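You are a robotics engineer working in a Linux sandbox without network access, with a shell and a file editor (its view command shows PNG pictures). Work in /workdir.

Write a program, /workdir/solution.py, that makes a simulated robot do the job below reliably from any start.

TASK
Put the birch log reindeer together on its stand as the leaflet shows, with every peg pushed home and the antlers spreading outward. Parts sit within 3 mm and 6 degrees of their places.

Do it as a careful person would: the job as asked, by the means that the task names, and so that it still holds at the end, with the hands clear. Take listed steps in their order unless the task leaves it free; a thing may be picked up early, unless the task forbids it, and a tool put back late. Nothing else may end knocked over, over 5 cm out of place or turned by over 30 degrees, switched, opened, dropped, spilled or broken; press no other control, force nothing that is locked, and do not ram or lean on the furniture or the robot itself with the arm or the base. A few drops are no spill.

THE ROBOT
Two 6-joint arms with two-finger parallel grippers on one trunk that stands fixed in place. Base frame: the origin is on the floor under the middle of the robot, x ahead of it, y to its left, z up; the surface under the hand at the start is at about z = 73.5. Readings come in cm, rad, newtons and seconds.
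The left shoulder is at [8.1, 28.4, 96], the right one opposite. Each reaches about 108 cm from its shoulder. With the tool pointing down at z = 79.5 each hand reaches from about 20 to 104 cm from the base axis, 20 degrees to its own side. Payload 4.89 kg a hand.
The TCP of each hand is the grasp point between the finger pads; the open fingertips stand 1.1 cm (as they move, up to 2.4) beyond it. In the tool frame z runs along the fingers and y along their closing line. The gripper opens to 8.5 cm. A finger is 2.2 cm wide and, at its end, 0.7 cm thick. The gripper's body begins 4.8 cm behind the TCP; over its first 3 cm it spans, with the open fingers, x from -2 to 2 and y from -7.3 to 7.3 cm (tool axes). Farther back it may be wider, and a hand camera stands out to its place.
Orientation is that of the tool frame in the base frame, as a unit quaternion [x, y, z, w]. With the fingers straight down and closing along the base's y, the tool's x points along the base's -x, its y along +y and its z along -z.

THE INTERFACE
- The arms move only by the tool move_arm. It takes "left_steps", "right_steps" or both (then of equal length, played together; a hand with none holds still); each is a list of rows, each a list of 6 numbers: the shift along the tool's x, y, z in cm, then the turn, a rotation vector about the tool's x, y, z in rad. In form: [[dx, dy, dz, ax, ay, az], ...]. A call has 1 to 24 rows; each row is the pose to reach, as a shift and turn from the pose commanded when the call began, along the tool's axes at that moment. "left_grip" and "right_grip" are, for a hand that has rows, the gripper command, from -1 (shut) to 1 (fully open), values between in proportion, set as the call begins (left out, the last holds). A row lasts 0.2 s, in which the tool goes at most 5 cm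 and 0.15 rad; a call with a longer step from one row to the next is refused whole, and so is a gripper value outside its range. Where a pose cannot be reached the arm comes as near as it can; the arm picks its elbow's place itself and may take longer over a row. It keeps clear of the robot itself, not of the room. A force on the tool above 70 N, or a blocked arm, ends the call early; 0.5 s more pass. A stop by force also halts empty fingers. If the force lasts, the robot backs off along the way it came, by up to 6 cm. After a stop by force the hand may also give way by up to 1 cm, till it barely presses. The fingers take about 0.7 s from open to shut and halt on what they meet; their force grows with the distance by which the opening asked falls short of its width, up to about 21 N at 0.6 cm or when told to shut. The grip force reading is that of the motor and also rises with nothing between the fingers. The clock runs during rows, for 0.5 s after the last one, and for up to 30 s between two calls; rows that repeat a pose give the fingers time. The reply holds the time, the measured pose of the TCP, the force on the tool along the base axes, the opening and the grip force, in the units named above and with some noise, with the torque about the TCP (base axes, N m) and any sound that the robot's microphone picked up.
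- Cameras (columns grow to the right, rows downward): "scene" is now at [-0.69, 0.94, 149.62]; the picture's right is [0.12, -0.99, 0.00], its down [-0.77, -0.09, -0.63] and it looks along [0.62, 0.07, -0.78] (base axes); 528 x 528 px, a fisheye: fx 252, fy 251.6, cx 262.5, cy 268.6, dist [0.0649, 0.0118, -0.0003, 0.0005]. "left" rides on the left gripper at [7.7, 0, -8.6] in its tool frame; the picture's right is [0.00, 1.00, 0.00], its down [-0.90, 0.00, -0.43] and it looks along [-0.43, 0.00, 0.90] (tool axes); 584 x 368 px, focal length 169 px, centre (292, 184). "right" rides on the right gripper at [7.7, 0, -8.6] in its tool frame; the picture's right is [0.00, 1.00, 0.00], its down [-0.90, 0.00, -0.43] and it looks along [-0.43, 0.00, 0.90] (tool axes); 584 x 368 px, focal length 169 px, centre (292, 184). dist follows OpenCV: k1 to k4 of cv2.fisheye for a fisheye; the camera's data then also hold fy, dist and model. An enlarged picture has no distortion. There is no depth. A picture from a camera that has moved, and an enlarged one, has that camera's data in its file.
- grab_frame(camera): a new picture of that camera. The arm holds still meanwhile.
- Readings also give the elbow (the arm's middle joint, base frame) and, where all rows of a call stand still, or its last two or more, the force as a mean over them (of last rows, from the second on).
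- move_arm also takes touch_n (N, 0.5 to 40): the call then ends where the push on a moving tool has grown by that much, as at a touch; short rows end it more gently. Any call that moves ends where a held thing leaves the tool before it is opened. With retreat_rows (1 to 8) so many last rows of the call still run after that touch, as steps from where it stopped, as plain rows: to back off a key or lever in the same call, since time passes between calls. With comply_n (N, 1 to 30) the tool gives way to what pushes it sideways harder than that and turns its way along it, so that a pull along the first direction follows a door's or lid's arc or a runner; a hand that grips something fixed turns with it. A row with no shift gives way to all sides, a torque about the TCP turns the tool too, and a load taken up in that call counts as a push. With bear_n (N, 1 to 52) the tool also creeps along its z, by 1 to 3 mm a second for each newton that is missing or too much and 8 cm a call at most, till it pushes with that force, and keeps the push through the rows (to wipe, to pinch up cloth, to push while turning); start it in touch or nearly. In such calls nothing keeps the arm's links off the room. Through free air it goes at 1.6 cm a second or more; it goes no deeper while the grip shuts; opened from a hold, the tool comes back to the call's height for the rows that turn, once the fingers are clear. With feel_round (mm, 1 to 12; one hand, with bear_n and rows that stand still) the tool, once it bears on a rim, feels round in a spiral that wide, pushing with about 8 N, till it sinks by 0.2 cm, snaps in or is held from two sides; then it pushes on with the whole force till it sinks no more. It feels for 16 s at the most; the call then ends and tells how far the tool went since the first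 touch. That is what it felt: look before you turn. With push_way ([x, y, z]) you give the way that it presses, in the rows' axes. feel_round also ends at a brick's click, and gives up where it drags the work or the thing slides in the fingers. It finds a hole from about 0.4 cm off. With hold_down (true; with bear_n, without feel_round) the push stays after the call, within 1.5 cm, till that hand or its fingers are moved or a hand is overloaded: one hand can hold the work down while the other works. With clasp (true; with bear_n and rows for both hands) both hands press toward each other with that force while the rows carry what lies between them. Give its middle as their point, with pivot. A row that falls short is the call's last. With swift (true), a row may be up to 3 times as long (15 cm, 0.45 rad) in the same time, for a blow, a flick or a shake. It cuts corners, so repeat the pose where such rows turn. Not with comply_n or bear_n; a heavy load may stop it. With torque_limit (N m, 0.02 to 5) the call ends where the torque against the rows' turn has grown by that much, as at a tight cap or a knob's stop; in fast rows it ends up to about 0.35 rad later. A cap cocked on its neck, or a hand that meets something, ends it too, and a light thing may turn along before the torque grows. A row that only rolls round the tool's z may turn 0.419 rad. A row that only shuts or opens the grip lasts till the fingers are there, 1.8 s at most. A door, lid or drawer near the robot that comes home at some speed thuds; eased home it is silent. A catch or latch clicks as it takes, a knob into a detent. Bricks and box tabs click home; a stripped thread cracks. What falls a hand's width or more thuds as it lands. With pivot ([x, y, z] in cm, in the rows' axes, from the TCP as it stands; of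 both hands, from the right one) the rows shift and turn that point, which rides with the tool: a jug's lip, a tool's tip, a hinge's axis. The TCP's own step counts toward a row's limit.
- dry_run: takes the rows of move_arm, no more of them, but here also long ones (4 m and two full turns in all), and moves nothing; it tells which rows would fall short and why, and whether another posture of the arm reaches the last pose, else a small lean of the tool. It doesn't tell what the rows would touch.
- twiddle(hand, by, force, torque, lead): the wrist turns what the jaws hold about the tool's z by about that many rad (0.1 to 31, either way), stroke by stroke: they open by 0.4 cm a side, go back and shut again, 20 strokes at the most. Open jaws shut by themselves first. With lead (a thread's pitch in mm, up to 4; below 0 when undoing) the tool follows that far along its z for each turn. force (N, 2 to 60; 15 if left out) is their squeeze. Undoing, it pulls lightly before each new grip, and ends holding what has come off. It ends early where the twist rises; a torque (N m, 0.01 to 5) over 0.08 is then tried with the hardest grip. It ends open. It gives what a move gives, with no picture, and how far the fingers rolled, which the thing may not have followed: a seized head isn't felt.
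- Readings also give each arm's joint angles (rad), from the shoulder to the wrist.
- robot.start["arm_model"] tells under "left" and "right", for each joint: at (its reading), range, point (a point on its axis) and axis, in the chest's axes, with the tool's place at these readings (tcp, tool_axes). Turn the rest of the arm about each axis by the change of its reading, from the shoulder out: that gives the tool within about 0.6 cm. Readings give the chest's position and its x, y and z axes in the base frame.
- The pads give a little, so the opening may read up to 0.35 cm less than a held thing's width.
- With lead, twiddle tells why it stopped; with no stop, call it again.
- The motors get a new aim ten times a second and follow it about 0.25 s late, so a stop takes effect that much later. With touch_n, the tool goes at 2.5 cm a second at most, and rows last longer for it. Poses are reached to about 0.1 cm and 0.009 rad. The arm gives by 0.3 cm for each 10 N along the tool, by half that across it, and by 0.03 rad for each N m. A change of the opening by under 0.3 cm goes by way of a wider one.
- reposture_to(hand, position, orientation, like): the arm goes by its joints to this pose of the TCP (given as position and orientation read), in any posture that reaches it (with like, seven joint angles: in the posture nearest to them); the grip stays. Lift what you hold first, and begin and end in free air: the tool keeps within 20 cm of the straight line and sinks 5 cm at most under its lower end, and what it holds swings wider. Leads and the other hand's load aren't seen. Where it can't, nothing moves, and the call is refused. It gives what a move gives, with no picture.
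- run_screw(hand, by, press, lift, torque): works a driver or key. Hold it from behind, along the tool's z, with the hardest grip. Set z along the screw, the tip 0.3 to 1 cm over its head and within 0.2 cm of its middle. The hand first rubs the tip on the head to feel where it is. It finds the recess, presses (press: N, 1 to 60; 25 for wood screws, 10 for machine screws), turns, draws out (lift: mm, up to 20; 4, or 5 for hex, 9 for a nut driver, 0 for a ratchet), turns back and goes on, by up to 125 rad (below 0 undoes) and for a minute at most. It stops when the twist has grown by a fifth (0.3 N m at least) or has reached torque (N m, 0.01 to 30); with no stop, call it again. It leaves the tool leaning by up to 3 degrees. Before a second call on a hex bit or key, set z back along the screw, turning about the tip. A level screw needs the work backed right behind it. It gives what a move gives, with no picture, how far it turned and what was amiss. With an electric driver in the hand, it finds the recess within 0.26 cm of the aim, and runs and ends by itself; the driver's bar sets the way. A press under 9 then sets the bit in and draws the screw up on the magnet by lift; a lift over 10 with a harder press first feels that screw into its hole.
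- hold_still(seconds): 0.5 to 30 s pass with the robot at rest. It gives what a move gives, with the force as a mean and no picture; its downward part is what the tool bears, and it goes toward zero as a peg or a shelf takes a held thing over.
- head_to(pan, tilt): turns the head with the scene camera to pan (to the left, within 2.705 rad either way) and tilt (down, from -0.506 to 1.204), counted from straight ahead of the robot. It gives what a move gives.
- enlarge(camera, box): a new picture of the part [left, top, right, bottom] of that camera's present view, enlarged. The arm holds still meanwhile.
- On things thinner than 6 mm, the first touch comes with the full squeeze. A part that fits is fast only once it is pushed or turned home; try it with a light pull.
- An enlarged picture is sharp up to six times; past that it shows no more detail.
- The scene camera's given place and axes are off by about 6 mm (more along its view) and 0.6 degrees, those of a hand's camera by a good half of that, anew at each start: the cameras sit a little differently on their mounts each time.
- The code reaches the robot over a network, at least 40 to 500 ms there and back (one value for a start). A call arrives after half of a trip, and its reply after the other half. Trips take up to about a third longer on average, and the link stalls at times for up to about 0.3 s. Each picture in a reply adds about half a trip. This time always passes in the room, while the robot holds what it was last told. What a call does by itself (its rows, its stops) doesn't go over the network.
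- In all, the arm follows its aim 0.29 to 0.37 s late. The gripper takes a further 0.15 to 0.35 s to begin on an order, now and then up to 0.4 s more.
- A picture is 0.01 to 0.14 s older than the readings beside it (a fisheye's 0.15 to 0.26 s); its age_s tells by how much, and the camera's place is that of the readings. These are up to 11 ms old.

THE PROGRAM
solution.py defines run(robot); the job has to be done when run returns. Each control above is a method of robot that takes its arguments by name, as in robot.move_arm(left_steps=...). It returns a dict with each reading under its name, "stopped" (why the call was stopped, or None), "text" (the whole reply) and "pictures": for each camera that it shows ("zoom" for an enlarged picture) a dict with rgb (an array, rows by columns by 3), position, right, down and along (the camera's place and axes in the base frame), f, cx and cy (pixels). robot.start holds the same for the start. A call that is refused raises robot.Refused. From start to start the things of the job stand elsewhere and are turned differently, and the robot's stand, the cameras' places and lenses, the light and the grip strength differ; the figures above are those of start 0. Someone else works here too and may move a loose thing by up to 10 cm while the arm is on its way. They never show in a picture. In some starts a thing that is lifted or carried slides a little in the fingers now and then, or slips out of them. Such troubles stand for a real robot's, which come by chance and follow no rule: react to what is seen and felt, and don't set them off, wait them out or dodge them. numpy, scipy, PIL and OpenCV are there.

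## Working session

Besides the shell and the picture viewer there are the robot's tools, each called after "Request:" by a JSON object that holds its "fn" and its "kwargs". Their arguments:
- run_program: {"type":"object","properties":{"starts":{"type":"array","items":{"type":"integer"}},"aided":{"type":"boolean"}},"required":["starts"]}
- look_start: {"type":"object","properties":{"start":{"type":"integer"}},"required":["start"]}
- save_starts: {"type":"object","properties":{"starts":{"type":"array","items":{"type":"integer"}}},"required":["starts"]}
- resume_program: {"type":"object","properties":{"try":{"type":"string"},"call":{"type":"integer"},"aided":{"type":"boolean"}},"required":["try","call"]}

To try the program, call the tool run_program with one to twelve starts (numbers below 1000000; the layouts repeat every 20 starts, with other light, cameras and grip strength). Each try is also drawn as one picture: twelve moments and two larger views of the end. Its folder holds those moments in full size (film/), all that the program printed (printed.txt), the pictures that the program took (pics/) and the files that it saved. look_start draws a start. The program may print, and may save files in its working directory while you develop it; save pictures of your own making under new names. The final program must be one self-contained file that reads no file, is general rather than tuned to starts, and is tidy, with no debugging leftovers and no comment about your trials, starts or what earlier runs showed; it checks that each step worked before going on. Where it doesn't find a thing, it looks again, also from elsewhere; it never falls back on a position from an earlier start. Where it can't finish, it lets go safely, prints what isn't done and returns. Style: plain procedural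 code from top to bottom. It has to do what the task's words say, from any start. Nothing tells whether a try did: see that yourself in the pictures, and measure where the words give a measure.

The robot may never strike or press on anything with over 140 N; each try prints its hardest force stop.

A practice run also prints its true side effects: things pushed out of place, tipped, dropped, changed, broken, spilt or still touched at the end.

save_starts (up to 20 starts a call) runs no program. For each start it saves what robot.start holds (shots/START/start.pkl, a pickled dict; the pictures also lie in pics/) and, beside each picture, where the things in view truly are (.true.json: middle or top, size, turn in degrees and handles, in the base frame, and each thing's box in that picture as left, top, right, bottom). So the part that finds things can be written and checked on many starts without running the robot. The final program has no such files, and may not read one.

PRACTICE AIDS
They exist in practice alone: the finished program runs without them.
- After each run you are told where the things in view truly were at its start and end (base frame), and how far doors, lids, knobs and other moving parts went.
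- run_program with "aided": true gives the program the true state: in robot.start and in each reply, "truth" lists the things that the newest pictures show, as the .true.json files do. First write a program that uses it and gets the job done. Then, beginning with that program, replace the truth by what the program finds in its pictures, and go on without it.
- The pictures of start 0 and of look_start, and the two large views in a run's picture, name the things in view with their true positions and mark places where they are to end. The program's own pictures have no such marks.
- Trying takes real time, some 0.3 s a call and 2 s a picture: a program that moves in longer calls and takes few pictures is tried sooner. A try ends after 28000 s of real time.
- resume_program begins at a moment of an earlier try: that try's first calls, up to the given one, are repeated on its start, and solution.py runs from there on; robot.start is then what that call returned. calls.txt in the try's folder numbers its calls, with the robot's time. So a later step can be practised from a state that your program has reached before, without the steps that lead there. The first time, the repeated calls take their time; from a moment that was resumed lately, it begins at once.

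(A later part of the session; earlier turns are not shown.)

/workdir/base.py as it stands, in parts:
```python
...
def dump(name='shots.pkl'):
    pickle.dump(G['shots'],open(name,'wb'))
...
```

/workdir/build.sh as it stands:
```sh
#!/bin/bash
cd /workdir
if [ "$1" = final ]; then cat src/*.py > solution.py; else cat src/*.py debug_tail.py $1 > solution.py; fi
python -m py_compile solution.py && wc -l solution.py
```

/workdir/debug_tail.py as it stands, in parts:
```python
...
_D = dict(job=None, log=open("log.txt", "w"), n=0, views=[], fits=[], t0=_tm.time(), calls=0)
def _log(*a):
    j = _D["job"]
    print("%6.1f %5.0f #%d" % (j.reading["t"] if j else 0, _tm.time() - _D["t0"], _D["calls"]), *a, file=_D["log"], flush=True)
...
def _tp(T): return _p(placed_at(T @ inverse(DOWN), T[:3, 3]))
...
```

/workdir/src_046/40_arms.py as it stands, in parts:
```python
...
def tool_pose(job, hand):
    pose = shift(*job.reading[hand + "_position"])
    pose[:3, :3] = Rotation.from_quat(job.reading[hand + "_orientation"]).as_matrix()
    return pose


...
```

```bash
cd /workdir && cat src/20_parts.py; ls runs/046_start200/pics | tail -80 | head -40
```

```text
# ---------------------------------------------------------------- the kit
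# The board's frame lies on its top under the stand, with x toward the reindeer's tail. A part's frame lies on
# the face that meets its host, and every part goes in along its own -z.

DOWN = turn(y=180)
TABLE_HEIGHT, BOARD_THICKNESS, STAND_HEIGHT = 73.5, 0.9, 2.0
BOARD_EDGES = np.array([[-44, 44], [-22, 35.5]])
BARE_STAND = np.array([8.5, 5.32, 1])
LEG_HOLES = np.array([[-4, 1.15, 0], [4, 1.15, 0], [-4, -1.15, 0], [4, -1.15, 0]], float)
LEG_TOPS = solid(box((-5, 5), (-2.5, 2.5), (5, 7)))


def square_peg(half_x, half_y, foot, tip, chamfer=0.13):
    shoulder = tip - chamfer * np.sign(tip - foot)
    return np.vstack([oblong(half_x, half_y, foot), oblong(half_x, half_y, shoulder),
                      oblong(half_x - chamfer, half_y - chamfer, tip)])


def planed_log(half_length, radius, axis, top):
    """A round log along x that is planed flat below and above."""
    angles = np.linspace(np.arcsin(-axis / radius), np.arcsin((top - axis) / radius), 17)
    return np.array([[x, side * radius * np.cos(angle), axis + radius * np.sin(angle)]
                     for x in (-half_length, half_length) for side in (-1, 1) for angle in angles])


def strip(half_length, half_width, z):
    """The borders of the bare wood along a log's flat."""
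    return [(box((-half_length, half_length), [y], [z]), UP if z else -UP) for y in (-half_width, half_width)]


def board_shape():
    slab = box(*BOARD_EDGES, (-BOARD_THICKNESS, 0))
    leg_rack, antler_rack = box((16.1, 33.9), (5.6, 8.4), (0, 1.6)), box((24, 32), (-8.4, -5.6), (0, 1.4))
    neck_holder, nose_block = box((14.45, 17.7), (-9.6, -6.4), (0, 1.5)), box((-31, -28.6), (-8.2, -5.8), (0, 3.4))
    return shape([slab, leg_rack, antler_rack, neck_holder, nose_block], spacing=0.3)


def leaflet_shape():
    """The leaning card with its prop, from the middle of its lower front edge."""
    return shape([np.vstack([box((-21, 21), (0, 19.3), [0]), box((-21, 21), (14, 15), [26.5])])], spacing=0.3)


def stand_shape():
    disc = turned_wood((1, -STAND_HEIGHT), (1, 0), sides=48) * [8.92, 5.59, 1]
    return shape([disc], [(ring(1, sides=48) * BARE_STAND, UP)] + [(ring(0.41) + hole, UP) for hole in LEG_HOLES])


def leg_shape():
    twig = turned_wood((0.7, 0), (0.77, 0.03), (0.8, 0.1), (0.8, 5.9), (0.77, 5.97), (0.7, 6), sides=24)
    pegs = turned_wood((0.23, -1.1), (0.395, -0.92), (0.395, 6.92), (0.23, 7.1), sides=24)
    return shape([twig, pegs], [(ring(0.41, 0), -UP), (ring(0.41, 6), UP)])


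def body_shape():
    tuft = turned_wood((0.4, -0.4), (0.67, 0), (0.66, 0.66), (0.05, 2.05), sides=16)
    tail = apply(shift(5.82, 0, 4.54) @ turn(y=33), tuft)
    holes = [(oblong(0.47, 0.47, 4.4) + [-4.3, 0, 0], UP)] + [(ring(0.43) + hole, -UP) for hole in LEG_HOLES]
    return shape([planed_log(6.25, 2.7, 1.9, 4.4), tail], holes + strip(6.25, 0.82, 4.4))


def neck_shape():
    barrel = turned_wood((0.92, 0), (1.075, 0.07), (1.14, 0.22), (1.14, 2.18), (1.075, 2.33), (0.92, 2.4))
    return shape([barrel, square_peg(0.455, 0.455, 0, -1.0), square_peg(0.455, 0.455, 2.4, 3.4)], spacing=0.08)


def head_shape():
    ear = turned_wood((0.18, 0), (0.49, 0.54), (0.1, 1.42), sides=16)
    ears = [apply(shift(2.5, side * 1.65, 2.39) @ turn(x=-60 * side), ear) for side in (-1, 1)]
    holes = [(oblong(0.31, 0.37, 3.3) + [1.61, side * 0.62, 0], UP) for side in (-1, 1)]
    holes += [(oblong(0.48, 0.48) + [0.5, 0, 0], -UP),
              (apply(shift(-3.1, 0, 1.46) @ turn(y=90), ring(0.32)), np.array([-1.0, 0.0, 0.0]))]
    return shape([planed_log(3.1, 2.0, 1.65, 3.3)] + ears, holes + strip(3.1, 0.91, 3.3) + strip(3.1, 0.91, 0))


def antler_shape():
    """Flat in y, spreading toward x."""

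    def tine(*ends):
        return np.vstack([box([x + a], (-0.295, 0.295), [z + b]) for x, z in ends for a, b, _ in ring(0.4, sides=12)])

    fork, crown = (0.375, 1.56), (1.89, 3.31)
    stem = np.vstack([oblong(0.4, 0.295), tine(fork)])
    return shape([square_peg(0.35, 0.275, 0, -0.95, 0.02), stem, tine(fork, crown), tine((0.65, 2.11), (0.51, 4.46)),
                  tine(crown, (2.605, 5.96)), tine(crown, (3.98, 4.09))], spacing=0.08)


def nose_shape():
    ball = turned_wood(*[(0.885 * np.cos(a), 0.88 + 0.885 * np.sin(a)) for a in np.linspace(-1.5, 1.5, 13)], sides=24)
    peg = turned_wood((0.3, 0.3), (0.3, -1.305), (0.185, -1.46), sides=24)
    return shape([ball, peg], [(ring(0.31, 0.06), -UP)], spacing=0.08)


def spins(count):
    return np.array([turn(z=360 * step / count) for step in range(count)])


def with_flips(turns, length):
    return np.vstack([turns, shift(z=length) @ DOWN @ turns])


def poses_on_floor(form, middle, alike, downs):
    """The poses of a shape over a floor with each of some directions downward, leaving out those that look alike."""
    poses, known = [], np.zeros((0, 3))
    for down in downs:
        if np.all(known @ down < np.cos(np.radians(14))):
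            known = np.vstack([known, alike[:, :3, :3] @ down])
            poses.append(shift(z=((form["corners"] - middle) @ down).max()) @ righting(down, -UP) @ shift(*-middle))
    return poses


def resting_poses(form, middle, alike):
    """The poses in which a shape with this centre of mass stays put for sure, may come to rest, and may lean."""
    planes = form["planes"][np.argsort(form["planes"][:, 2])]
    heights = -(planes[:, :3] @ middle + planes[:, 3])

    def stands_on(down, height, footing):
        return height_over(form, middle + apply(righting(UP, down), ring(footing, height, 8))).max() < 0.003

    firm, low = [], []
    for down, height in zip(planes[:, :3], heights):
        if stands_on(down, height, 0.0 if height < heights.min() + 0.05 else 0.8):
            firm.append(down)
        if height < heights.min() + 1.2 and stands_on(down, height, 0.0):
            low.append(down)
    rests = poses_on_floor(form, middle, alike, low + firm)
    tilts = sorted(range(0, 181, 15), key=lambda tilt: abs(tilt - 90))
    any_way = [(spin @ turn(x=tilt))[:3, 2] for tilt in tilts for spin in spins(24)]
    leanings = poses_on_floor(form, middle, alike, low + firm + any_way)[len(rests):]
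    return poses_on_floor(form, middle, alike, firm), rests, leanings


def kind(form, tint, middle, alike, peg=0.0, grips=()):
    """A sort of thing.

    alike are the turns that leave it looking the same, and peg is how deep it goes into its host. A grip is a
    tool pose on the part, the part's width there, how far the fingertips reach past it, and a cost. The tool
    may also be pitched about its closing line, turned half round and set off to the side.
    """
    middle = np.array(middle, float)
    variants = [(turn(y=pitch) @ swap @ shift(x=aside), 1.2 * abs(aside) ** 3)
                for pitch, swap, aside in product(range(-180, 180, 15), spins(2), (0, -0.6, 0.6, -0.95, 0.95))]
    grasps = [(pose @ variant, width, depth, cost + extra)
              for pose, width, depth, cost in grips for variant, extra in variants]
    firm_rests, rests, leanings = resting_poses(form, middle, alike)
    return SimpleNamespace(form=form, tint=tint, middle=middle, alike=alike, peg=peg, firm_rests=firm_rests,
                           rests=rests, leanings=leanings, grasps=[np.array(column) for column in zip(*grasps)])


def log_grips(radius, axis, top, places, rolls):
    """Grips across a planed log: on its round sides, rolled by these angles, and on its two flats."""
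    sides = [(shift(x, 0, axis) @ turn(x=roll) @ DOWN, 2 * radius, axis - 0.35, abs(x - places[0]) + abs(roll) / 15)
             for x in places for roll in rolls]
    return sides + [(shift(x, 0, top / 2) @ turn(x=90) @ DOWN, top, 1.1, 2.0) for x in places]


def kit():
    """The sorts of things on the board."""
    half_round = spins(24)[:12]
    leg_grips = [(spin @ shift(z=z) @ DOWN, 1.6, 1.3, 0.0) for spin in half_round for z in (4.9, 1.1)]
    body_grips = log_grips(2.7, 1.9, 4.4, (0, -1.5, 1.5, -4), (0, -18, 18, -36, 36, -54, 54))
    neck_grips = [(spin @ shift(z=z) @ DOWN, 2.3, 0.85, abs(z - 1.2)) for spin in half_round for z in (1.2, 0.8, 1.6)]
    head_grips = log_grips(2.0, 1.65, 3.3, (0.2, -1.2), (0, -20, 20, -40, 40, -58, 58))
    head_grips += [(shift(z=1.65) @ turn(z=90) @ DOWN, 6.2, 1.3, 10.0)]
    antler_grips = [(shift(1.1, 0, 2.9) @ DOWN, 0.6, 1.3, 0.0)]
    for x, z, slant, width, cost in ((2.26, 3.99, -3.4, 4.25, 2.0), (0, 0.3, 0, 0.8, 6.0),
                                     (2.5, 5.6, 15, 0.8, 6.0), (3.7, 3.99, 69.5, 0.8, 6.0)):
        antler_grips.append((shift(x, 0, z) @ turn(y=slant) @ turn(z=90) @ DOWN, width, 0.8, cost))
    nose_grips = [(spin @ shift(z=0.88) @ DOWN, 1.8, 0.9, 0.0) for spin in half_round]
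    return {
        "board": kind(board_shape(), "dark", (0, 0, 0), spins(1)),
        "leaflet": kind(leaflet_shape(), "bark", (0, 9, 8), spins(1)),
        "stand": kind(stand_shape(), "dark", (0, 0, -1), spins(2)),
        "leg": kind(leg_shape(), "bark", (0, 0, 3), with_flips(spins(24), 6), 1.1, leg_grips),
        "body": kind(body_shape(), "bark", (0, 0, 2.1), spins(1), 1.1, body_grips),
        "neck": kind(neck_shape(), "red", (0, 0, 1.2), with_flips(spins(4), 2.4), 1.12, neck_grips),
        "head": kind(head_shape(), "bark", (0, 0, 1.65), spins(1), 1.12, head_grips),
        "antler": kind(antler_shape(), "dark", (1.3, 0, 2.7), spins(1), 0.95, antler_grips),
        "nose": kind(nose_shape(), "red", (0, 0, 0.6), spins(24), 1.46, nose_grips),
    }


def leaflet_steps():
    """The parts in the leaflet's order: (name, sort, host, seat on the host, seat in the board's holders)."""
    legs = [(f"leg {i + 1}", "leg", "stand", shift(*hole), shift(17.5 + 5 * i, 7, 1.6))
            for i, hole in enumerate(LEG_HOLES)]
    return legs + [
        ("body", "body", "stand", shift(z=6.0), None),
        ("neck", "neck", "body", shift(-4.3, 0, 4.28), None),
        ("head", "head", "neck", shift(-0.5, 0, 2.28), None),
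        ("first antler", "antler", "head", shift(1.61, 0.62, 3.3) @ turn(z=90), shift(30.5, -7, 1.4) @ turn(z=90)),
        ("second antler", "antler", "head", shift(1.61, -0.62, 3.3) @ turn(z=-90), shift(25.5, -7, 1.4) @ turn(z=-90)),
        ("nose", "nose", "head", shift(-3.1, 0, 1.46) @ turn(y=-90), shift(-31.08, -7, 2.38) @ turn(y=-90)),
    ]
633_zoom.json
633_zoom.png
644_zoom.json
644_zoom.png
645_zoom.json
645_zoom.png
652_zoom.json
652_zoom.png
653_zoom.json
653_zoom.png
656_zoom.json
656_zoom.png
657_zoom.json
657_zoom.png
660_zoom.json
660_zoom.png
661_zoom.json
661_zoom.png
671_zoom.json
671_zoom.png
675_zoom.json
675_zoom.png
681_zoom.json
681_zoom.png
682_zoom.json
682_zoom.png
688_zoom.json
688_zoom.png
689_zoom.json
689_zoom.png
695_zoom.json
695_zoom.png
700_zoom.json
700_zoom.png
703_zoom.json
703_zoom.png
713_zoom.json
713_zoom.png
714_zoom.json
714_zoom.png
```

```bash
cd /workdir && cat > why.py <<'EOF'

def _why(job, hand, target, _f=travel):
    try: return _f(job, hand, target)
    except Trouble as e:
        if "free way" in str(e):
            st = {k: getattr(job, k) for k in vars(job) if k not in ("robot", "settled", "kinds", "grippers", "steps", "reading")}
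            st["reading"] = {k: v for k, v in job.reading.items() if k != "pictures"}
            _pk.dump((st, hand, target), open("noway_%d.pkl" % _D["calls"], "wb"))
            _log("NOWAY", hand, _tp(tool_pose(job, hand)), _tp(target))
        raise
travel = _why
EOF
./build.sh why.py
```

```text
2111 solution.py
```

Request:
{"fn": "run_program", "kwargs": {"starts": [200]}}

```text
start 200: the program ran to its end; ended at 708 s after 471 calls; force stops 0; side effects: none; picture: runs/047_start200/film.png
truly, at the start (base frame, cm): birch leg middle [49.5, -7.5, 79.0], turned -90.0 degrees; birch leg middle [49.5, -12.5, 79.0], turned -90.0 degrees; birch leg middle [49.5, -17.5, 79.0], turned -90.0 degrees; birch leg middle [49.5, -22.5, 79.0], turned -90.0 degrees; birch log body middle [55.7, 41.9, 77.4], turned 66.0 degrees; reindeer neck middle [30.6, -27.6, 76.6], turned 95.0 degrees; birch log head middle [46.3, 27.2, 76.0], turned 121.0 degrees; antler middle [33.4, -15.5, 78.3], turned 90.0 degrees; antler middle [37.7, -20.5, 78.3], turned -90.0 degrees; reindeer nose middle [35.6, 41.2, 76.7], turned 90.0 degrees; leaflet middle [67.9, 10.0, 87.7], turned -90.0 degrees; reindeer project board middle [49.3, 10.0, 75.6], turned -90.0 degrees; oval log stand middle [42.6, 10.0, 75.4], turned -90.0 degrees
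truly, at the end (base frame, cm): birch leg middle [43.7, 14.0, 79.4], turned -90.0 degrees; birch leg middle [43.7, 6.0, 79.4], turned -90.0 degrees; birch leg middle [41.4, 14.0, 79.4], turned -88.0 degrees; birch leg middle [41.4, 6.0, 79.4], turned -89.0 degrees; birch log body middle [42.6, 9.7, 85.4], turned -90.0 degrees; reindeer neck middle [42.5, 14.3, 87.8], turned 180.0 degrees; birch log head middle [42.5, 14.8, 90.6], turned -90.0 degrees; antler middle [39.7, 13.2, 94.8], turned 90.0 degrees; antler middle [45.3, 13.2, 94.8], turned -90.0 degrees; reindeer nose middle [42.5, 18.0, 90.3], turned 146.0 degrees
The reindeer is complete.
```

```bash
cd /workdir && ./build.sh final; sed -n 395,582p runs/046_start200/calls.txt | awk '{printf "%s:%s:%s ", $1,$2,$4} END {print ""}'; ls runs/046_start200/pics | grep png | tr '\n' ' ' | cut -c1500-; echo; cat runs/046_start200/pics/652_zoom.json; ./lg 047_start200 "mount nose" all | head -60
```

```text
1985 solution.py
395:600.0:move_arm 396:601.2:move_arm 397:605.5:move_arm 398:606.8:hold_still 399:607.1:enlarge 400:607.6:enlarge 401:609.4:move_arm 402:612.9:move_arm 403:614.1:hold_still 404:614.5:enlarge 405:614.9:enlarge 406:615.7:dry_run 407:620.5:move_arm 408:620.8:dry_run 409:623.8:move_arm 410:625.1:hold_still 411:625.4:enlarge 412:627.2:move_arm 413:627.6:dry_run 414:630.0:move_arm 415:631.3:hold_still 416:631.6:enlarge 417:635.0:move_arm 418:636.4:hold_still 419:636.6:enlarge 420:638.6:move_arm 421:641.4:move_arm 422:643.5:move_arm 423:643.9:dry_run 424:647.3:move_arm 425:647.8:dry_run 426:652.4:move_arm 427:653.7:hold_still 428:654.0:enlarge 429:654.5:enlarge 430:655.8:dry_run 431:659.6:move_arm 432:660.0:dry_run 433:660.4:dry_run 434:660.8:dry_run 435:661.1:dry_run 436:661.5:dry_run 437:664.1:move_arm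 438:665.4:hold_still 439:665.7:enlarge 440:666.2:enlarge 441:669.0:move_arm 442:671.2:move_arm 443:672.5:hold_still 444:672.8:enlarge 445:673.2:enlarge 446:675.8:move_arm 447:677.1:hold_still 448:677.4:enlarge 449:677.8:enlarge 450:680.2:move_arm 451:681.5:hold_still 452:681.8:enlarge 453:682.2:enlarge 454:684.0:move_arm 455:687.5:move_arm 456:690.2:move_arm 457:690.6:dry_run 458:693.9:move_arm 459:694.4:dry_run 460:699.4:move_arm 461:702.2:move_arm 462:702.5:enlarge 463:703.2:dry_run 464:706.0:move_arm 465:707.3:hold_still 466:707.6:enlarge 467:708.2:dry_run 468:710.6:move_arm 469:711.0:dry_run 470:713.6:move_arm 471:714.9:hold_still 472:715.2:enlarge 473:715.6:enlarge 474:716.6:dry_run 475:718.0:move_arm 476:718.4:dry_run 477:720.0:move_arm 478:721.3:hold_still 479:721.6:enlarge 480:722.0:enlarge 481:722.8:dry_run 482:725.8:move_arm 483:726.1:dry_run 484:728.3:move_arm 485:729.6:hold_still 486:729.9:enlarge 487:731.7:move_arm 488:732.1:dry_run 489:734.9:move_arm 490:736.2:hold_still 491:736.5:enlarge 492:739.9:move_arm 493:741.2:hold_still 494:741.5:enlarge 495:743.3:move_arm 496:746.1:move_arm 497:748.1:move_arm 498:748.5:dry_run 499:751.9:move_arm 500:752.4:dry_run 501:757.0:move_arm 502:758.3:hold_still 503:758.6:enlarge 504:759.1:enlarge 505:760.5:dry_run 506:764.3:move_arm 507:764.7:dry_run 508:765.0:dry_run 509:765.4:dry_run 510:765.8:dry_run 511:766.2:dry_run 512:768.8:move_arm 513:770.1:hold_still 514:770.4:enlarge 515:770.8:enlarge 516:773.5:move_arm 517:775.6:move_arm 518:777.0:hold_still 519:777.2:enlarge 520:777.7:enlarge 521:779.9:move_arm 522:781.2:hold_still 523:781.5:enlarge 524:782.0:enlarge 525:784.3:move_arm 526:785.6:hold_still 527:785.9:enlarge 528:786.4:enlarge 529:788.1:move_arm 530:791.6:move_arm 531:794.3:move_arm 532:794.7:dry_run 533:798.1:move_arm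 534:798.6:dry_run 535:803.6:move_arm 536:806.4:move_arm 537:806.7:enlarge 538:807.3:dry_run 539:810.1:move_arm 540:811.4:hold_still 541:811.7:enlarge 542:812.3:dry_run 543:814.7:move_arm 544:815.1:dry_run 545:817.7:move_arm 546:819.0:hold_still 547:819.3:enlarge 548:819.8:enlarge 549:820.6:dry_run 550:822.0:move_arm 551:822.4:dry_run 552:824.0:move_arm 553:825.3:hold_still 554:825.6:enlarge 555:826.1:enlarge 556:826.8:dry_run 557:829.8:move_arm 558:830.1:dry_run 559:832.3:move_arm 560:833.6:hold_still 561:833.9:enlarge 562:836.0:move_arm 563:836.3:dry_run 564:839.1:move_arm 565:840.4:hold_still 566:840.7:enlarge 567:844.1:move_arm 568:845.4:hold_still 569:845.7:enlarge 570:847.7:move_arm 571:850.5:move_arm 572:852.6:move_arm 573:853.0:dry_run 574:856.4:move_arm 575:856.9:dry_run 576:861.5:move_arm 577:862.8:hold_still 578:863.1:enlarge 579:863.5:enlarge 580:864.9:dry_run 581:868.9:move_arm 582:869.2:dry_run 
94_zoom.png 495_zoom.png 498_zoom.png 499_zoom.png 502_zoom.png 503_zoom.png 513_zoom.png 517_zoom.png 523_zoom.png 524_zoom.png 530_zoom.png 531_zoom.png 537_zoom.png 542_zoom.png 546_zoom.png 555_zoom.png 556_zoom.png 566_zoom.png 567_zoom.png 571_zoom.png 572_zoom.png 576_zoom.png 577_zoom.png 580_zoom.png 581_zoom.png 590_zoom.png 594_zoom.png 600_zoom.png 601_zoom.png 608_zoom.png 609_zoom.png 615_zoom.png 620_zoom.png 623_zoom.png 632_zoom.png 633_zoom.png 644_zoom.png 645_zoom.png 652_zoom.png 653_zoom.png 656_zoom.png 657_zoom.png 660_zoom.png 661_zoom.png 671_zoom.png 675_zoom.png 681_zoom.png 682_zoom.png 688_zoom.png 689_zoom.png 695_zoom.png 700_zoom.png 703_zoom.png 713_zoom.png 714_zoom.png 717_zoom.png 718_zoom.png 724_zoom.png 725_zoom.png 728_zoom.png 729_zoom.png 735_zoom.png 736_zoom.png 739_zoom.png 740_zoom.png 743_zoom.png 744_zoom.png 750_zoom.png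 751_zoom.png 757_zoom.png 758_zoom.png 765_zoom.png 766_zoom.png 772_zoom.png 773_zoom.png 

{"position": [35.9, 51.02, 87.27], "right": [0.9996, -0.0266, 0.0001], "down": [-0.0246, -0.9179, 0.3961], "along": [-0.0105, -0.396, -0.9182], "f": 698.0, "cx": 296.1, "cy": -57.9, "age_s": 0.022} 616.2 837 #407 mount nose
 616.2 837 #407 park right
 618.4 838 #408 move left 1 {'left_grip': -0.05882352941176472} [36.36 41.08 87.82 -0.12 -0.12 -40.13] F [0.5, -0.5, 1.0] w 3.98 
 621.2 840 #410 move left 7 {} [35.46 42.57 83.32 -0.25 0.25 -90.16] F [-0.5, -1.0, -0.7] w 3.98 
 621.2 840 #410 plan nose left w1.80 open 4.0 lean 0 0 cost 1.0
 621.2 840 #410 pick nose
 622.5 842 #412 fit114 nose [106, 107] 0.85 [35.51 41.11 76.72 -71.15 -69.53 -69.44] d [0.01 -0.02 -0.07 -0.95 0.05 -1.11]
 622.5 842 #412 fit115 nose [107] 0.87 [35.51 41.11 76.72 -71.15 -69.53 -69.44] d [0.01 0. 0. 0. -0. 0.]
 626.2 845 #413 move left 8 {'touch_n': 5} [35.61 42.6 78.27 -1.28 -1.28 -91.13] F [0.5, 0.2, -0.4] w 3.98 
 627.5 847 #415 fit116 nose [106, 108] 0.86 [35.51 41.1 76.71 -71.71 -69.48 -69.62] d [0. -0.01 -0.02 -0.27 0.04 -0.47]
 627.5 847 #415 fit117 nose [108] 0.86 [35.52 41.09 76.71 -71.75 -69.46 -69.66] d [0.01 -0.01 0. 0. 0. -0.05]
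 629.8 849 #416 move left 1 {'left_grip': -1.0} [35.6 42.59 78.26 -1.28 -1.28 -91.13] F [-0.2, 0.0, -0.7] w 1.77 
 632.6 851 #417 move left 9 {'touch_n': 10} [35.56 45.33 78.25 -1.28 -1.28 -91.13] F [-0.7, -0.4, -0.1] w 1.77 
 634.6 853 #418 move left 4 {'touch_n': 10} [35.55 45.33 80.52 -1.28 -1.28 -91.13] F [-0.1, -0.3, 0.2] w 1.77 
 634.6 853 #418 push_home head
 638.5 857 #420 move left 12 {} [42.48 22.87 91.95 0.13 0.25 -89.84] F [0.2, 0.0, 0.3] w 1.77 
 638.5 857 #420 watch right
 643.6 863 #422 move right 18 {} [24.42 13.31 95.33 0.36 -0.48 -60.16] F [0.0, 0.4, 0.9] w 2.22 
 644.9 866 #425 fit118 nose [109, 110] 0.77 [42.53 21.47 90.43 -70.61 -70.82 -66.98] d [0.04 0. -0.04 0.63 -2.67 -0.74]
 644.9 867 #425 fit119 head [109, 110] 0.80 [42.46 14.8 88.96 -0.19 -0.17 -90.7] d [-0.06 -0.03 -0.01 -0.23 0.01 -0.73]
 648.8 870 #426 move left 8 {'touch_n': 3} [42.57 20.89 91.95 2.55 1.66 -90.47] F [-1.0, -0.2, 0.5] w 1.77 
 650.0 872 #427 move left 1 {'touch_n': 3} [42.45 20.95 92.01 2.55 1.66 -90.95] F [-0.3, -0.2, -0.2] w 1.77 
 652.1 873 #428 move left 6 {'touch_n': 2.0} [42.51 20.31 92.03 2.55 1.66 -90.95] F [0.0, 0.4, 0.2] w 1.77 
 653.5 877 #431 fit120 nose [111, 112] 0.83 [42.52 18.95 90.42 -68.49 -68.16 -69.48] d [0.01 0.01 0.02 0.38 1.11 -0.24]
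 653.5 877 #431 fit121 head [111, 112] 0.82 [42.48 14.8 88.95 -0.12 0.1 -90.66] d [-0.04 -0.03 -0.03 -0.02 0.14 -0.69]
 656.9 880 #432 move left 6 {'touch_n': 2.0} [42.49 19.67 92.03 2.55 1.66 -90.95] F [0.0, -0.4, -1.3] w 1.77 
 658.2 884 #435 fit122 head [113, 114] 0.80 [42.48 14.81 88.95 0.15 0.17 -90.68] d [-0.04 -0.03 -0.03 0.2 0.02 -0.71]
 661.4 889 #436 move left 5 {'touch_n': 2.0} [42.5 19.19 92. 2.55 1.66 -90.95] F [-1.0, 0.0, 0.1] w 1.77 
 662.7 898 #439 fit123 head [115, 116] 0.81 [42.47 14.78 88.96 0.14 0.1 -90.59] d [-0.05 -0.05 -0.02 0.15 -0.02 -0.62]
 662.7 898 #439 let_go
 665.4 903 #440 move left 1 {'left_grip': -0.19999999999999996} [42.5 19.19 92. 2.55 1.66 -90.95] F [0.7, 0.0, 0.0] w 3.4 
 666.6 904 #441 move left 1 {'touch_n': 5} [42.5 19.59 92.01 2.55 1.66 -90.95] F [-0.2, -0.3, -0.9] w 3.4 
 670.1 907 #442 move left 9 {'touch_n': 5} [42.4 19.36 97.55 2.55 1.66 -90.95] F [-0.3, 0.3, 1.1] w 3.4 
 671.4 910 #445 fit124 head [117, 118] 0.74 [42.48 14.78 88.96 -0.51 -0.25 -90.45] d [-0.04 -0.05 -0.02 -0.49 0.17 -0.48]
 671.4 910 #445 fit125 nose [117, 118] 0.72 [42.5 17.89 90.34 -69.26 -69.3 -69.26] d [-0.01 -0.01 -0.06 -0. -0. 0.]
 671.4 910 #445 sits nose True [-0.06 -0.01 -0.01 0. -0. -0.] plan [-0.1 -0.02 -0.05 0. -0. -0.]
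 671.4 910 #445 inspect
 671.4 910 #445 watch left
 675.3 913 #447 move left 7 {} [53.82 34.52 95.42 -0.12 -0.35 -39.77] F [0.2, -0.3, 0.1] w 3.4 
 675.3 913 #447 watch right
 677.5 915 #449 move right 3 {} [22.49 16.36 95.45 -0.25 0.25 -80.18] F [-0.1, -0.6, 0.2] w 2.22 
 678.8 918 #452 fit126 head [119, 120] 0.78 [42.49 14.8 88.96 -0.31 0.12 -90.21] d [-0.03 -0.04 -0.02 -0.12 0.28 -0.24]
 678.8 918 #452 fit127 nose [119, 120] 0.84 [42.5 17.89 90.36 -69.26 -69.3 -69.26] d [-0.01 -0.01 -0.06 -0. -0. 0.]
 678.8 918 #452 sits nose True [-0.06 -0.01 -0.01 0. -0. -0.] plan [-0.08 -0.02 -0.05 0. -0. -0.]
 678.8 918 #452 watch left
 681.9 920 #454 move left 3 {} [55.19 32.18 102.28 -0.12 0.12 -39.77] F [0.4, 0.7, 0.1] w 3.4 
 681.9 920 #454 watch right
 687.3 925 #456 move right 20 {} [36.56 1.11 96.65 0.12 0. 77.66] F [-0.1, -0.4, -1.2] w 2.22 
 690.9 929 #457 move right 13 {} [43.92 -6.79 97.25 -0. -0.18 180.] F [-0.1, 1.0, -0.4] w 2.22 
 692.2 932 #460 fit128 head [121, 122] 0.69 [42.51 14.77 88.96 -0.13 -0.18 -90.38] d [-0.02 -0.06 -0.02 -0.2 -0.03 -0.41]
 692.2 932 #460 fit129 antler [121, 122] 0.62 [41.86 13.18 92.28 -6.92 -0.37 179.33] d [-0.02 0. 0.01 0.24 -4.42 -0.57]
 692.2 933 #460 fit130 antler [121, 122] 0.62 [41.86 13.18 92.28 -6.92 -0.37 179.32] d [-0.02 0. 0.01 0.24 -4.42 -0.57]
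 692.2 933 #460 sits second antler True [0.02 -0. 0.01 -0.23 4.42 -0.57] plan [0.04 0.04 -0. -0.23 4.42 -0.57]
 692.2 933 #460 watch left
 695.4 935 #462 move left 3 {} [47.98 32.58 97.21 0.12 0. -20.28] F [0.1, -0.2, 0.0] w 3.4 
 695.4 935 #462 watch right
 697.9 937 #464 move right 5 {} [29.82 -5.76 102.26 -0.15 -0.3 140.12] F [-0.3, -0.5, -0.4] w 2.22 
 699.2 941 #467 fit131 head [123, 124] 0.74 [42.52 14.82 88.96 0.18 -0.07 -89.95] d [-0. -0.01 -0.02 0.07 -0.16 0.02]
 699.2 941 #467 fit132 antler [123, 124] 0.71 [43.15 13.21 92.28 0.08 4.25 0.19] d [0.02 0. 0.01 0.08 4.25 0.16]
 699.2 941 #467 sits first antler True [0.02 0. 0.01 0.08 4.25 0.16] plan [0.01 -0.02 -0. 0.08 4.25 0.16]
```

```bash
cd /workdir && cat src/50_looking.py
```

```text
# ---------------------------------------------------------------- looking

CLEAR = 0.62
SURE = 0.55
LIKELY = 0.45
FAINT = 0.35
ON_LEVEL = (1.0, 1.0, 0, 0, 0, 10)
LYING = (1.0, 1.0, 0.1, 3, 3, 10)
LEANING = (1.0, 1.0, 0.3, 8, 8, 10)
ANYHOW = (0.7, 0.7, 0.7, 8, 8, 8)
WATCH_HEIGHT = TABLE_HEIGHT + 11


def camera_axes(shot):
    axes = np.eye(4)
    axes[:3, :3] = Rotation.from_matrix(np.c_[shot["right"], shot["down"], shot["along"]]).as_matrix()
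    return axes


def eye_of(job, hand):
    return (tool_pose(job, hand) @ job.mounts[hand])[:3, 3]


def blind_view(job, camera, pose):
    """A camera's whole view from a pose, without an image."""
    shot = job.robot.start["pictures"][camera]
    return {"pose": pose, "f": shot["f"], "centre": np.array([shot["cx"], shot["cy"]]) - 0.5,
            "size": np.array(shot["rgb"].shape[1::-1]), "hiders": [], "carrier": np.eye(4)}


def pixel_box(job, camera, points):
    """The part of a camera's picture that shows some points."""
    if camera == "scene":
        view = blind_view(job, camera, job.head)
        bent = job.robot.start["pictures"]["scene"].get("dist", np.zeros(4))
        local = apply(inverse(job.head), points)
        angle = np.arctan2(np.linalg.norm(local[:, :2], axis=1), local[:, 2])[:, None]
        places = view["centre"] + view["f"] * unit(local[:, :2]) * angle * np.polyval(np.r_[bent[::-1], 1], angle ** 2)
    else:
        view = blind_view(job, camera, tool_pose(job, camera) @ job.mounts[camera])
        places = project(view, points)
    low, high = places.min(axis=0), places.max(axis=0)
    half = view["size"] / 2 * np.clip(((high - low) / view["size"]).max(), 1 / 6, 1)
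    middle = np.clip((low + high) / 2, half, view["size"] - half)
    return [int(value) for value in np.r_[middle - half, middle + half]]


def picture(job, camera, points=None):
    """A new view from a camera, enlarged around some points if these are given."""
    if camera != "scene" and job.settled is not job.reading:
        job.settled = call(job, "hold_still", seconds=0.5)
    if points is not None:
        shot = call(job, "enlarge", camera=camera, box=pixel_box(job, camera, points))["pictures"]["zoom"]
    elif camera == "scene":
        middle = job.robot.start["pictures"]["scene"]["rgb"].shape[0] / 2
        inner = [int(middle * part) for part in (0.4, 0.4, 1.6, 1.6)]
        shot = call(job, "enlarge", camera=camera, box=inner)["pictures"]["zoom"]
    else:
        shot = call(job, "grab_frame", camera=camera)["pictures"][camera]
    view = {"image": cv2.GaussianBlur(shot["rgb"].astype(np.float32), (0, 0), 0.9), "f": shot["f"],
            "centre": np.array([shot["cx"], shot["cy"]]) - 0.5, "size": np.array(shot["rgb"].shape[1::-1]),
            "carrier": np.eye(4),
            "hiders": [body for hand in HANDS for body in (hand_bodies(job, hand)[0], upper_arm(job, hand))]}
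    if camera == "scene":
        job.head = view["pose"] = job.head_error @ placed_at(camera_axes(shot), shot["position"])
    else:
        view["tool"] = placed_at(camera_axes(shot) @ inverse(CAMERA_AXES), job.reading[camera + "_position"])
        view["pose"] = view["tool"] @ job.mounts[camera]
    return view


def around(job, name, pose, margin):
    """The corners of a box around a thing at a pose."""
    corners = job.kinds[name].form["corners"]
    return apply(pose, box(*np.c_[corners.min(axis=0) - margin, corners.max(axis=0) + margin]))


def views_of(job, name, views):
    """Views in which all else that is known may hide a thing."""
    others = things(job, name)
    if job.held and job.held.name != name:
        others = others + hand_bodies(job, job.held.hand)[1:]
    return [dict(view, hiders=view["hiders"] + others) for view in views]


def refit(job, name, views, spread, slack=0.3, enough=LIKELY):
    """Corrects a thing's pose from views; tells whether it was seen there."""
    form, views = job.kinds[name].form, views_of(job, name, views)
    pose, score = fit(form, job.poses[name], views, spread, slack)
    if score < CLEAR + 0.05:
        wider = fit(form, job.poses[name], views, spread, 2.2 * slack)
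        pose, score = wider if wider[1] > score + 0.03 else (pose, score)
    if score >= enough:
        job.poses[name] = pose
    return score >= enough


def floor_under(job, name, points):
    """The height of what a part would lie on below each point: table, board, holder, stand or reindeer."""
    floors = [(piece, job.poses["board"]) for piece in job.kinds["board"].form["solids"]]
    floors += [(job.kinds[other].form["solids"][0], job.poses[other])
               for other in ["stand"] + [log for log in ("body", "head") if log in job.mounted and log != name]]
    floors += [(LEG_TOPS, job.poses["stand"])] * (name == "body")
    heights = np.full(len(points), job.poses["board"][2, 3] - BOARD_THICKNESS)
    for piece, pose in floors:
        local = apply(inverse(pose), points)
        over = (local[:, 2] > piece["foot"]) & (height_over(piece, local * [1, 1, 0] + (piece["top"] - 0.01) * UP) < 0)
        heights[over] = np.maximum(heights[over], pose[2, 3] + piece["top"])
    return heights


def on_sight_line(eye, point, heights):
    return point + np.multiply.outer(heights - point[2], (eye - point) / (eye - point)[2])


def floors_in_sight(job, name, eye, point, reach):
    """The heights of the floors near a line of sight on which a part may lie."""
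    sort, levels = job.kinds[name], TABLE_HEIGHT + np.arange(0, 20, 0.2)
    line = on_sight_line(eye, point, levels + apply(sort.rests[0], sort.middle)[2])
    offsets = np.vstack([ring(0.8, sides=8), ring(reach, sides=8)])
    under = np.array([floor_under(job, name, line + offset) for offset in offsets])
    return np.unique(under[np.abs(levels - under) < 0.15])


def headings(sort, rest, count):
    """A pose on a floor spun to so many headings, leaving out those that look alike."""
    poses = spins(count) @ rest
    twists = apart(poses[:, None], rest @ sort.alike)[1].min(axis=1)
    return poses[:1 + np.argmax(np.r_[twists[1:] < 6, True])]


def judge(form, pose, score, view):
    """How sure a fit is, given its weakest side and what of it is in sight, and how much of the view it explains."""
    score = min(score, weakest_side(form, pose, view) + 0.15) * min(1.0, 0.15 + share_in_sight(form, pose, view))
    return score, (score - 0.25) * outline(form, pose, view)[2].sum() ** 0.5


def recognise(job, name, view, point):
    """The pose in which a loose part best explains a view toward a point, and its score."""
    sort, fallen = job.kinds[name], name in job.fallen
    view = without_known_edges(*views_of(job, name, [view]), point)
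    eye, reach = view["pose"][:3, 3], max(3.0, 0.7 * sort.form["radius"])
    upright, lying = (sort.rests[:1], 36, reach / 10, ON_LEVEL), (sort.rests, 36, reach / 10, LYING)
    best, to_beat = (None, 0.0), 0.0
    for rests, count, cell, spread in (lying, (sort.leanings, 24, reach / 7, LEANING)) if fallen else (upright, lying):
        for floor in floors_in_sight(job, name, eye, point, reach):
            places = on_sight_line(eye, point, floor + np.array([apply(rest, sort.middle)[2] for rest in rests]))
            poses = np.vstack([shift(*at[:2], floor) @ headings(sort, rest, count) for at, rest in zip(places, rests)])
            for guess in slide_outlines(sort.form, poses, view, reach, cell, 6 + len(rests) // 20):
                pose, score = fit(sort.form, guess, [view], spread, cell)
                borne = spread == LEANING or abs(floor_under(job, name, apply(pose, [sort.middle]))[0] - floor) < 0.1
                score, explained = judge(sort.form, pose, score, view) if borne and score > 0.25 else (0.0, 0.0)
                if explained > to_beat:
                    best, to_beat = (pose, score), explained
        if best[1] >= CLEAR + 0.08 * fallen:
            break
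        to_beat *= 1.06
    return best


def fit_in_depth(job, name, sightings):
    """The pose that best explains several views at once, and its score. Each view comes with a pose it suggests."""
    sort = job.kinds[name]
    views, guesses = [], []
    for view, pose in sightings:
        middle = apply(pose, sort.middle)
        views.append(without_known_edges(*views_of(job, name, [view]), middle))
        guesses += [shift(*depth * unit(middle - view["pose"][:3, 3])) @ pose for depth in (0, -0.8, 0.8, -1.6, 1.6)]
    pose = best_fit(sort.form, guesses, views, ANYHOW, 0.5)[0]
    return fit(sort.form, pose, views, ANYHOW, 0.2)


def seek_with(job, name, camera, tries, enough=LIKELY):
    """Enlarges the spots of a camera's view that have a part's tint; gives poses it may lie in, the likeliest first."""
    sort, wide = job.kinds[name], picture(job, camera)
    wide["hiders"] += things(job, name, *("body", "head") * (sort.tint == "red"))
    size = sort.form["radius"]
    found = []
    for spot in tinted_spots(wide, job.poses["board"], job.poses["stand"], sort.tint, size)[:tries]:
        close = picture(job, camera, spot + box(*[(-size - 1.5, size + 1.5)] * 2, (-2, 2)))
        found.append(recognise(job, name, close, spot))
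        if found[-1][1] >= CLEAR:
            break
    return [pose for pose, score in sorted(found, key=lambda entry: -entry[1]) if score >= enough]


def nearer_hand(point):
    return "left" if point[1] > 0 else "right"


def go_to_best(job, hand, offers, bodies):
    """Brings a hand to the cheapest of some offers (cost, pose) that it can get to; tells if there is one."""
    for _, pose in sorted(offers, key=lambda offer: offer[0]):
        if in_reach(job, hand, pose, bodies) and room(job, hand_bodies(job, hand, pose), bodies) > TRAVEL_ROOM + 0.2:
            poses = find_way(job, hand, pose)
            if poses:
                take_way(job, hand, poses)
                return True
    return False


def look_down_on(job, hand, point, distance, name=None, earlier=None):
    """Brings a hand's camera over a point if it can, with a fallen part well in sight, unlike in an earlier view."""
    now = tool_pose(job, hand)
    heading = np.degrees(np.arctan2(-now[1, 0], -now[0, 0]))
    offers = []
    for rise, slant, twist in product((0, 6, 14, 22), (0, 30), range(-135, 181, 45)):
        pose = shift(*point) @ turn(z=heading + twist) @ DOWN @ turn(y=-slant) @ shift(-1.0, 0, -distance - rise)
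        view = dict(blind_view(job, hand, pose @ job.mounts[hand]), hiders=things(job, name))
        cost = rise / 5 + slant / 20 + abs(twist) / 180
        if name in job.fallen:
            cost -= 8 * np.log(outline(job.kinds[name].form, job.poses[name], view)[2].sum() + 0.1)
        if earlier:
            cost += max(0, 4 - angle_between(earlier["pose"][:3, 3] - point, view["pose"][:3, 3] - point) / 8)
        offers.append((cost, pose))
    return go_to_best(job, hand, offers, things(job))


def find_fixtures(job):
    """Finds the stand, the board with its holders and the leaflet with the head camera."""
    top = TABLE_HEIGHT + BOARD_THICKNESS + STAND_HEIGHT

    def locate(name, poses, view, reach, enough=0.3):
        form = job.kinds[name].form
        guesses = slide_outlines(form, poses, view, reach, 0.6, 3)
        pose, score = best_fit(form, guesses, [view], ON_LEVEL, 0.6)
        if score >= enough:
            job.poses[name] = pose
        return score >= enough

    for pan, tilt in ((0.0, 1.0), (0.4, 0.95), (-0.4, 0.95), (0.0, 0.75)):
        job.poses, job.head_error = {}, np.eye(4)
        call(job, "head_to", pan=pan, tilt=tilt)
        call(job, "hold_still", seconds=0.5)
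        view = picture(job, "scene")
        eye, sight = view["pose"][:3, 3], view["pose"][:3, 2]
        middle = shift(*eye + sight * (top - eye[2]) / sight[2])
        if not locate("stand", [middle @ spin for spin in spins(36)[:18]], view, 27, LIKELY):
            continue
        under = job.poses["stand"] @ shift(z=-STAND_HEIGHT)
        if not locate("board", [under @ turn(z=a + b) for a in (0, 180) for b in range(-6, 7, 3)], view, 12):
            continue
        if locate("leaflet", [job.poses["board"] @ shift(y=16) @ turn(z=a) for a in range(-15, 16, 3)], view, 9):
            job.poses["stand"] = most_like(job.poses["stand"], job.poses["board"], job.kinds["stand"].alike)
            return
    raise Trouble("the stand, the board and the leaflet are not all to be seen")


def most_like(pose, model, alike):
    """Of the poses in which a thing looks the same, the one that is turned most like a model."""
    return min((pose @ each for each in alike), key=lambda each: apart(each, model)[1])


def sight_holes(job, hand):
    """Views of the stand from several poses of a hand, each with the pixel places of the four holes."""
    stand = job.kinds["stand"].form
    hole = shape([box(*[(-0.01, 0.01)] * 3)], [(ring(0.41), UP)])
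    sightings = []
    for twist, tilt, point in ((0, 0, (-2, 0, 19)), (0, 25, (-1, 0, 11)), (70, 0, (0, 0, 8)), (0, -22, (0, 0, 11)),
                               (-70, 0, (-1, 0, 10)), (0, 0, (-2, -20 * SIDE[hand], 10))):
        pose = shift(*job.poses["stand"][:3, 3]) @ turn(z=twist) @ turn(y=tilt) @ DOWN @ inverse(shift(*point))
        poses = find_way(job, hand, pose)
        if poses is None:
            continue
        take_way(job, hand, poses)
        view = picture(job, hand, apply(job.poses["stand"], ring(1) * [10, 6.5, 0]))
        levels = [shift(z=0.6 * step) @ job.poses["stand"] for step in range(-3, 4)]
        guesses = slide_outlines(stand, levels, view, 3.0, 0.3, 5)
        seen = best_fit(stand, guesses, [view], (1, 1, 0.5, 0, 0, 2), 0.3)[0]
        holes = [fit(hole, seen @ shift(*place), [view], (0.2, 0.2, 0, 0, 0, 0), 0.08) for place in LEG_HOLES]
        if min(score for _, score in holes) >= LIKELY:
            sightings.append((hand, view, np.array([project(view, found[:3, 3]) for found, _ in holes])))
    if len(sightings) < 4:
        raise Trouble(f"the {hand} camera has not seen the stand's holes often enough")
    return sightings


def calibrate(job):
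    """Finds how the hand cameras sit on their mounts, and with that where the stand truly is."""
    sightings = []
    for hand in HANDS:
        sightings += sight_holes(job, hand)
        park(job, hand)

    def unpack(values):
        mounts = {hand: job.mounts[hand] @ from_row(values[6 * i:6 * i + 6]) for i, hand in enumerate(HANDS)}
        return mounts, nudged(job.poses["stand"], np.r_[values[12:15], 0, 0, values[15]])

    def misses(values):
        mounts, stand = unpack(values)
        seen = [project(dict(view, pose=view["tool"] @ mounts[hand]), apply(stand, LEG_HOLES)) - places
                for hand, view, places in sightings]
        return np.r_[np.ravel(seen), values[:12] * np.tile([1, 1, 1, 30, 30, 30], 2)]

    solution = least_squares(misses, np.zeros(16), loss="soft_l1")
    if np.median(np.abs(solution.fun)) > 1.0:
        raise Trouble("the hand cameras' views of the stand do not agree")
    job.mounts, stand = unpack(solution.x)
    correction = stand @ inverse(job.poses["stand"])
    job.head_error = correction @ job.head_error
    job.poses = {name: correction @ pose for name, pose in job.poses.items()}


def measure_fixtures(job):
    """Measures the board and the leaflet with the hand cameras, and corrects the head camera by the board."""
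    views = []
    for hand in HANDS:
        if not look_down_on(job, hand, job.poses["stand"][:3, 3] + [0, 20 * SIDE[hand], 0], 20.0):
            raise Trouble(f"the {hand} hand finds no place to look at the board from")
        views.append(picture(job, hand))
        park(job, hand)
    for name in ("board", "leaflet"):
        form, guess = job.kinds[name].form, job.poses[name]
        guesses = [pose for view in views for pose in slide_outlines(form, [guess], view, 3.6, 0.3, 1)]
        job.poses[name], score = best_fit(form, guesses + [guess], views_of(job, name, views), ON_LEVEL, 0.6)
        if score < LIKELY:
            raise Trouble(f"the hand cameras cannot make out the {name}")
    board, wide = job.poses["board"], views_of(job, "board", [picture(job, "scene")])
    seen, score = fit(job.kinds["board"].form, board, wide, (0.7, 0.7, 0.7, 0.7, 0.7, 0.7), 0.8)
    if score >= LIKELY:
        job.head_error = board @ inverse(seen) @ job.head_error


def watch(job, hand, seat, bodies, hiders, own_eye=None):
    """Brings a hand to where its camera sees a seat and the most of some bodies, across another eye's sight."""
    point, side = bodies[0][1][:3, 3], SIDE[hand]
    now, standing = tool_pose(job, hand), things(job) + hiders
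    offers = []
    for spin, across, (out, down) in product(spins(18), (1, -1), ((20, 5), (23, 10))):
        pose = shift(*point) @ spin @ DOWN @ inverse(shift(-2, across * out, max(down, WATCH_HEIGHT - point[2])))
        away = unit(pose[:2, 3] - point[:2])
        if side * away[1] < -0.1 or apart(pose, now)[1] > 125:
            continue
        view = blind_view(job, hand, pose @ job.mounts[hand])
        seen = 1.0 if (inverse(seat) @ view["pose"])[2, 3] > 0 else 0.1
        for form, at in bodies:
            others = [body for body in standing + bodies if body[1] is not at]
            seen *= outline(form, at, dict(view, hiders=others))[2].sum() + 1
        if own_eye is not None:
            seen *= np.sin(np.radians(angle_between(own_eye - point, view["pose"][:3, 3] - point))) ** 2
        offers.append((0.02 * out + 0.002 * apart(pose, now)[1] - 0.3 * side * away[1] - np.log(seen + 1e-6), pose))
    if not go_to_best(job, hand, offers, standing):
        raise Trouble(f"the {hand} hand finds no place to watch from")
```

```bash
cd /workdir && cat > t48.py <<'EOF'
import glob, json, cv2, numpy as np
d='runs/046_start200/'
calls=[int(l.split()[0]) for l in open(d+'calls.txt') if l.split()[-1]=='enlarge']
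z=sorted(glob.glob(d+'pics/*_zoom.png'))
print(len(calls),len(z))
m=dict(zip(calls[::-1],z[::-1]))
rows=[]
for c in (428,503,578,656):
    for k in (c,c+1): print(k,m[k],open(m[k][:-3]+'json').read())
    rows.append(np.hstack([cv2.imread(m[k]) for k in (c,c+1)]))
cv2.imwrite('pics/noway.png',np.vstack(rows))
EOF
python t48.py
```

```text
185 185
428 runs/046_start200/pics/477_zoom.png {"position": [42.6, 30.66, 100.58], "right": [1.0, 0.002, 0.0039], "down": [0.0001, -0.9008, 0.4342], "along": [0.0044, -0.4342, -0.9008], "f": 591.7, "cx": 295.5, "cy": -49.1, "age_s": 0.042}
429 runs/046_start200/pics/478_zoom.png {"position": [20.61, 19.96, 104.23], "right": [0.8654, 0.501, -0.0041], "down": [0.4545, -0.7816, 0.4274], "along": [0.2108, -0.3717, -0.9041], "f": 694.3, "cx": -510.0, "cy": 9.2, "age_s": 0.03}
503 runs/046_start200/pics/555_zoom.png {"position": [42.61, 30.5, 100.48], "right": [1.0, 0.0007, 0.0066], "down": [-0.0023, -0.9043, 0.4268], "along": [0.0062, -0.4269, -0.9043], "f": 575.2, "cx": 295.4, "cy": -47.7, "age_s": 0.017}
504 runs/046_start200/pics/556_zoom.png {"position": [20.57, 19.75, 103.95], "right": [0.8651, 0.5017, -0.0028], "down": [0.4535, -0.7796, 0.4318], "along": [0.2144, -0.3747, -0.902], "f": 675.3, "cx": -498.0, "cy": 16.0, "age_s": 0.024}
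578 runs/046_start200/pics/632_zoom.png {"position": [42.63, 30.71, 100.63], "right": [1.0, -0.006, -0.0049], "down": [-0.0033, -0.901, 0.4337], "along": [-0.007, -0.4336, -0.901], "f": 590.4, "cx": 286.8, "cy": -48.6, "age_s": 0.017}
579 runs/046_start200/pics/633_zoom.png {"position": [20.53, 19.93, 104.03], "right": [0.8672, 0.498, -0.0058], "down": [0.4505, -0.7795, 0.4351], "along": [0.2121, -0.3799, -0.9003], "f": 679.9, "cx": -507.5, "cy": 16.9, "age_s": 0.028}
656 runs/046_start200/pics/713_zoom.png {"position": [42.66, 30.7, 100.61], "right": [1.0, -0.001, -0.0016], "down": [-0.0002, -0.9018, 0.4322], "along": [-0.0019, -0.4322, -0.9018], "f": 590.4, "cx": 293.7, "cy": -48.6, "age_s": 0.02}
657 runs/046_start200/pics/714_zoom.png {"position": [20.44, 19.92, 104.39], "right": [0.8642, 0.5032, 0.0021], "down": [0.4529, -0.7796, 0.4327], "along": [0.2194, -0.3729, -0.9016], "f": 699.2, "cx": -501.2, "cy": 18.3, "age_s": 0.017}
```

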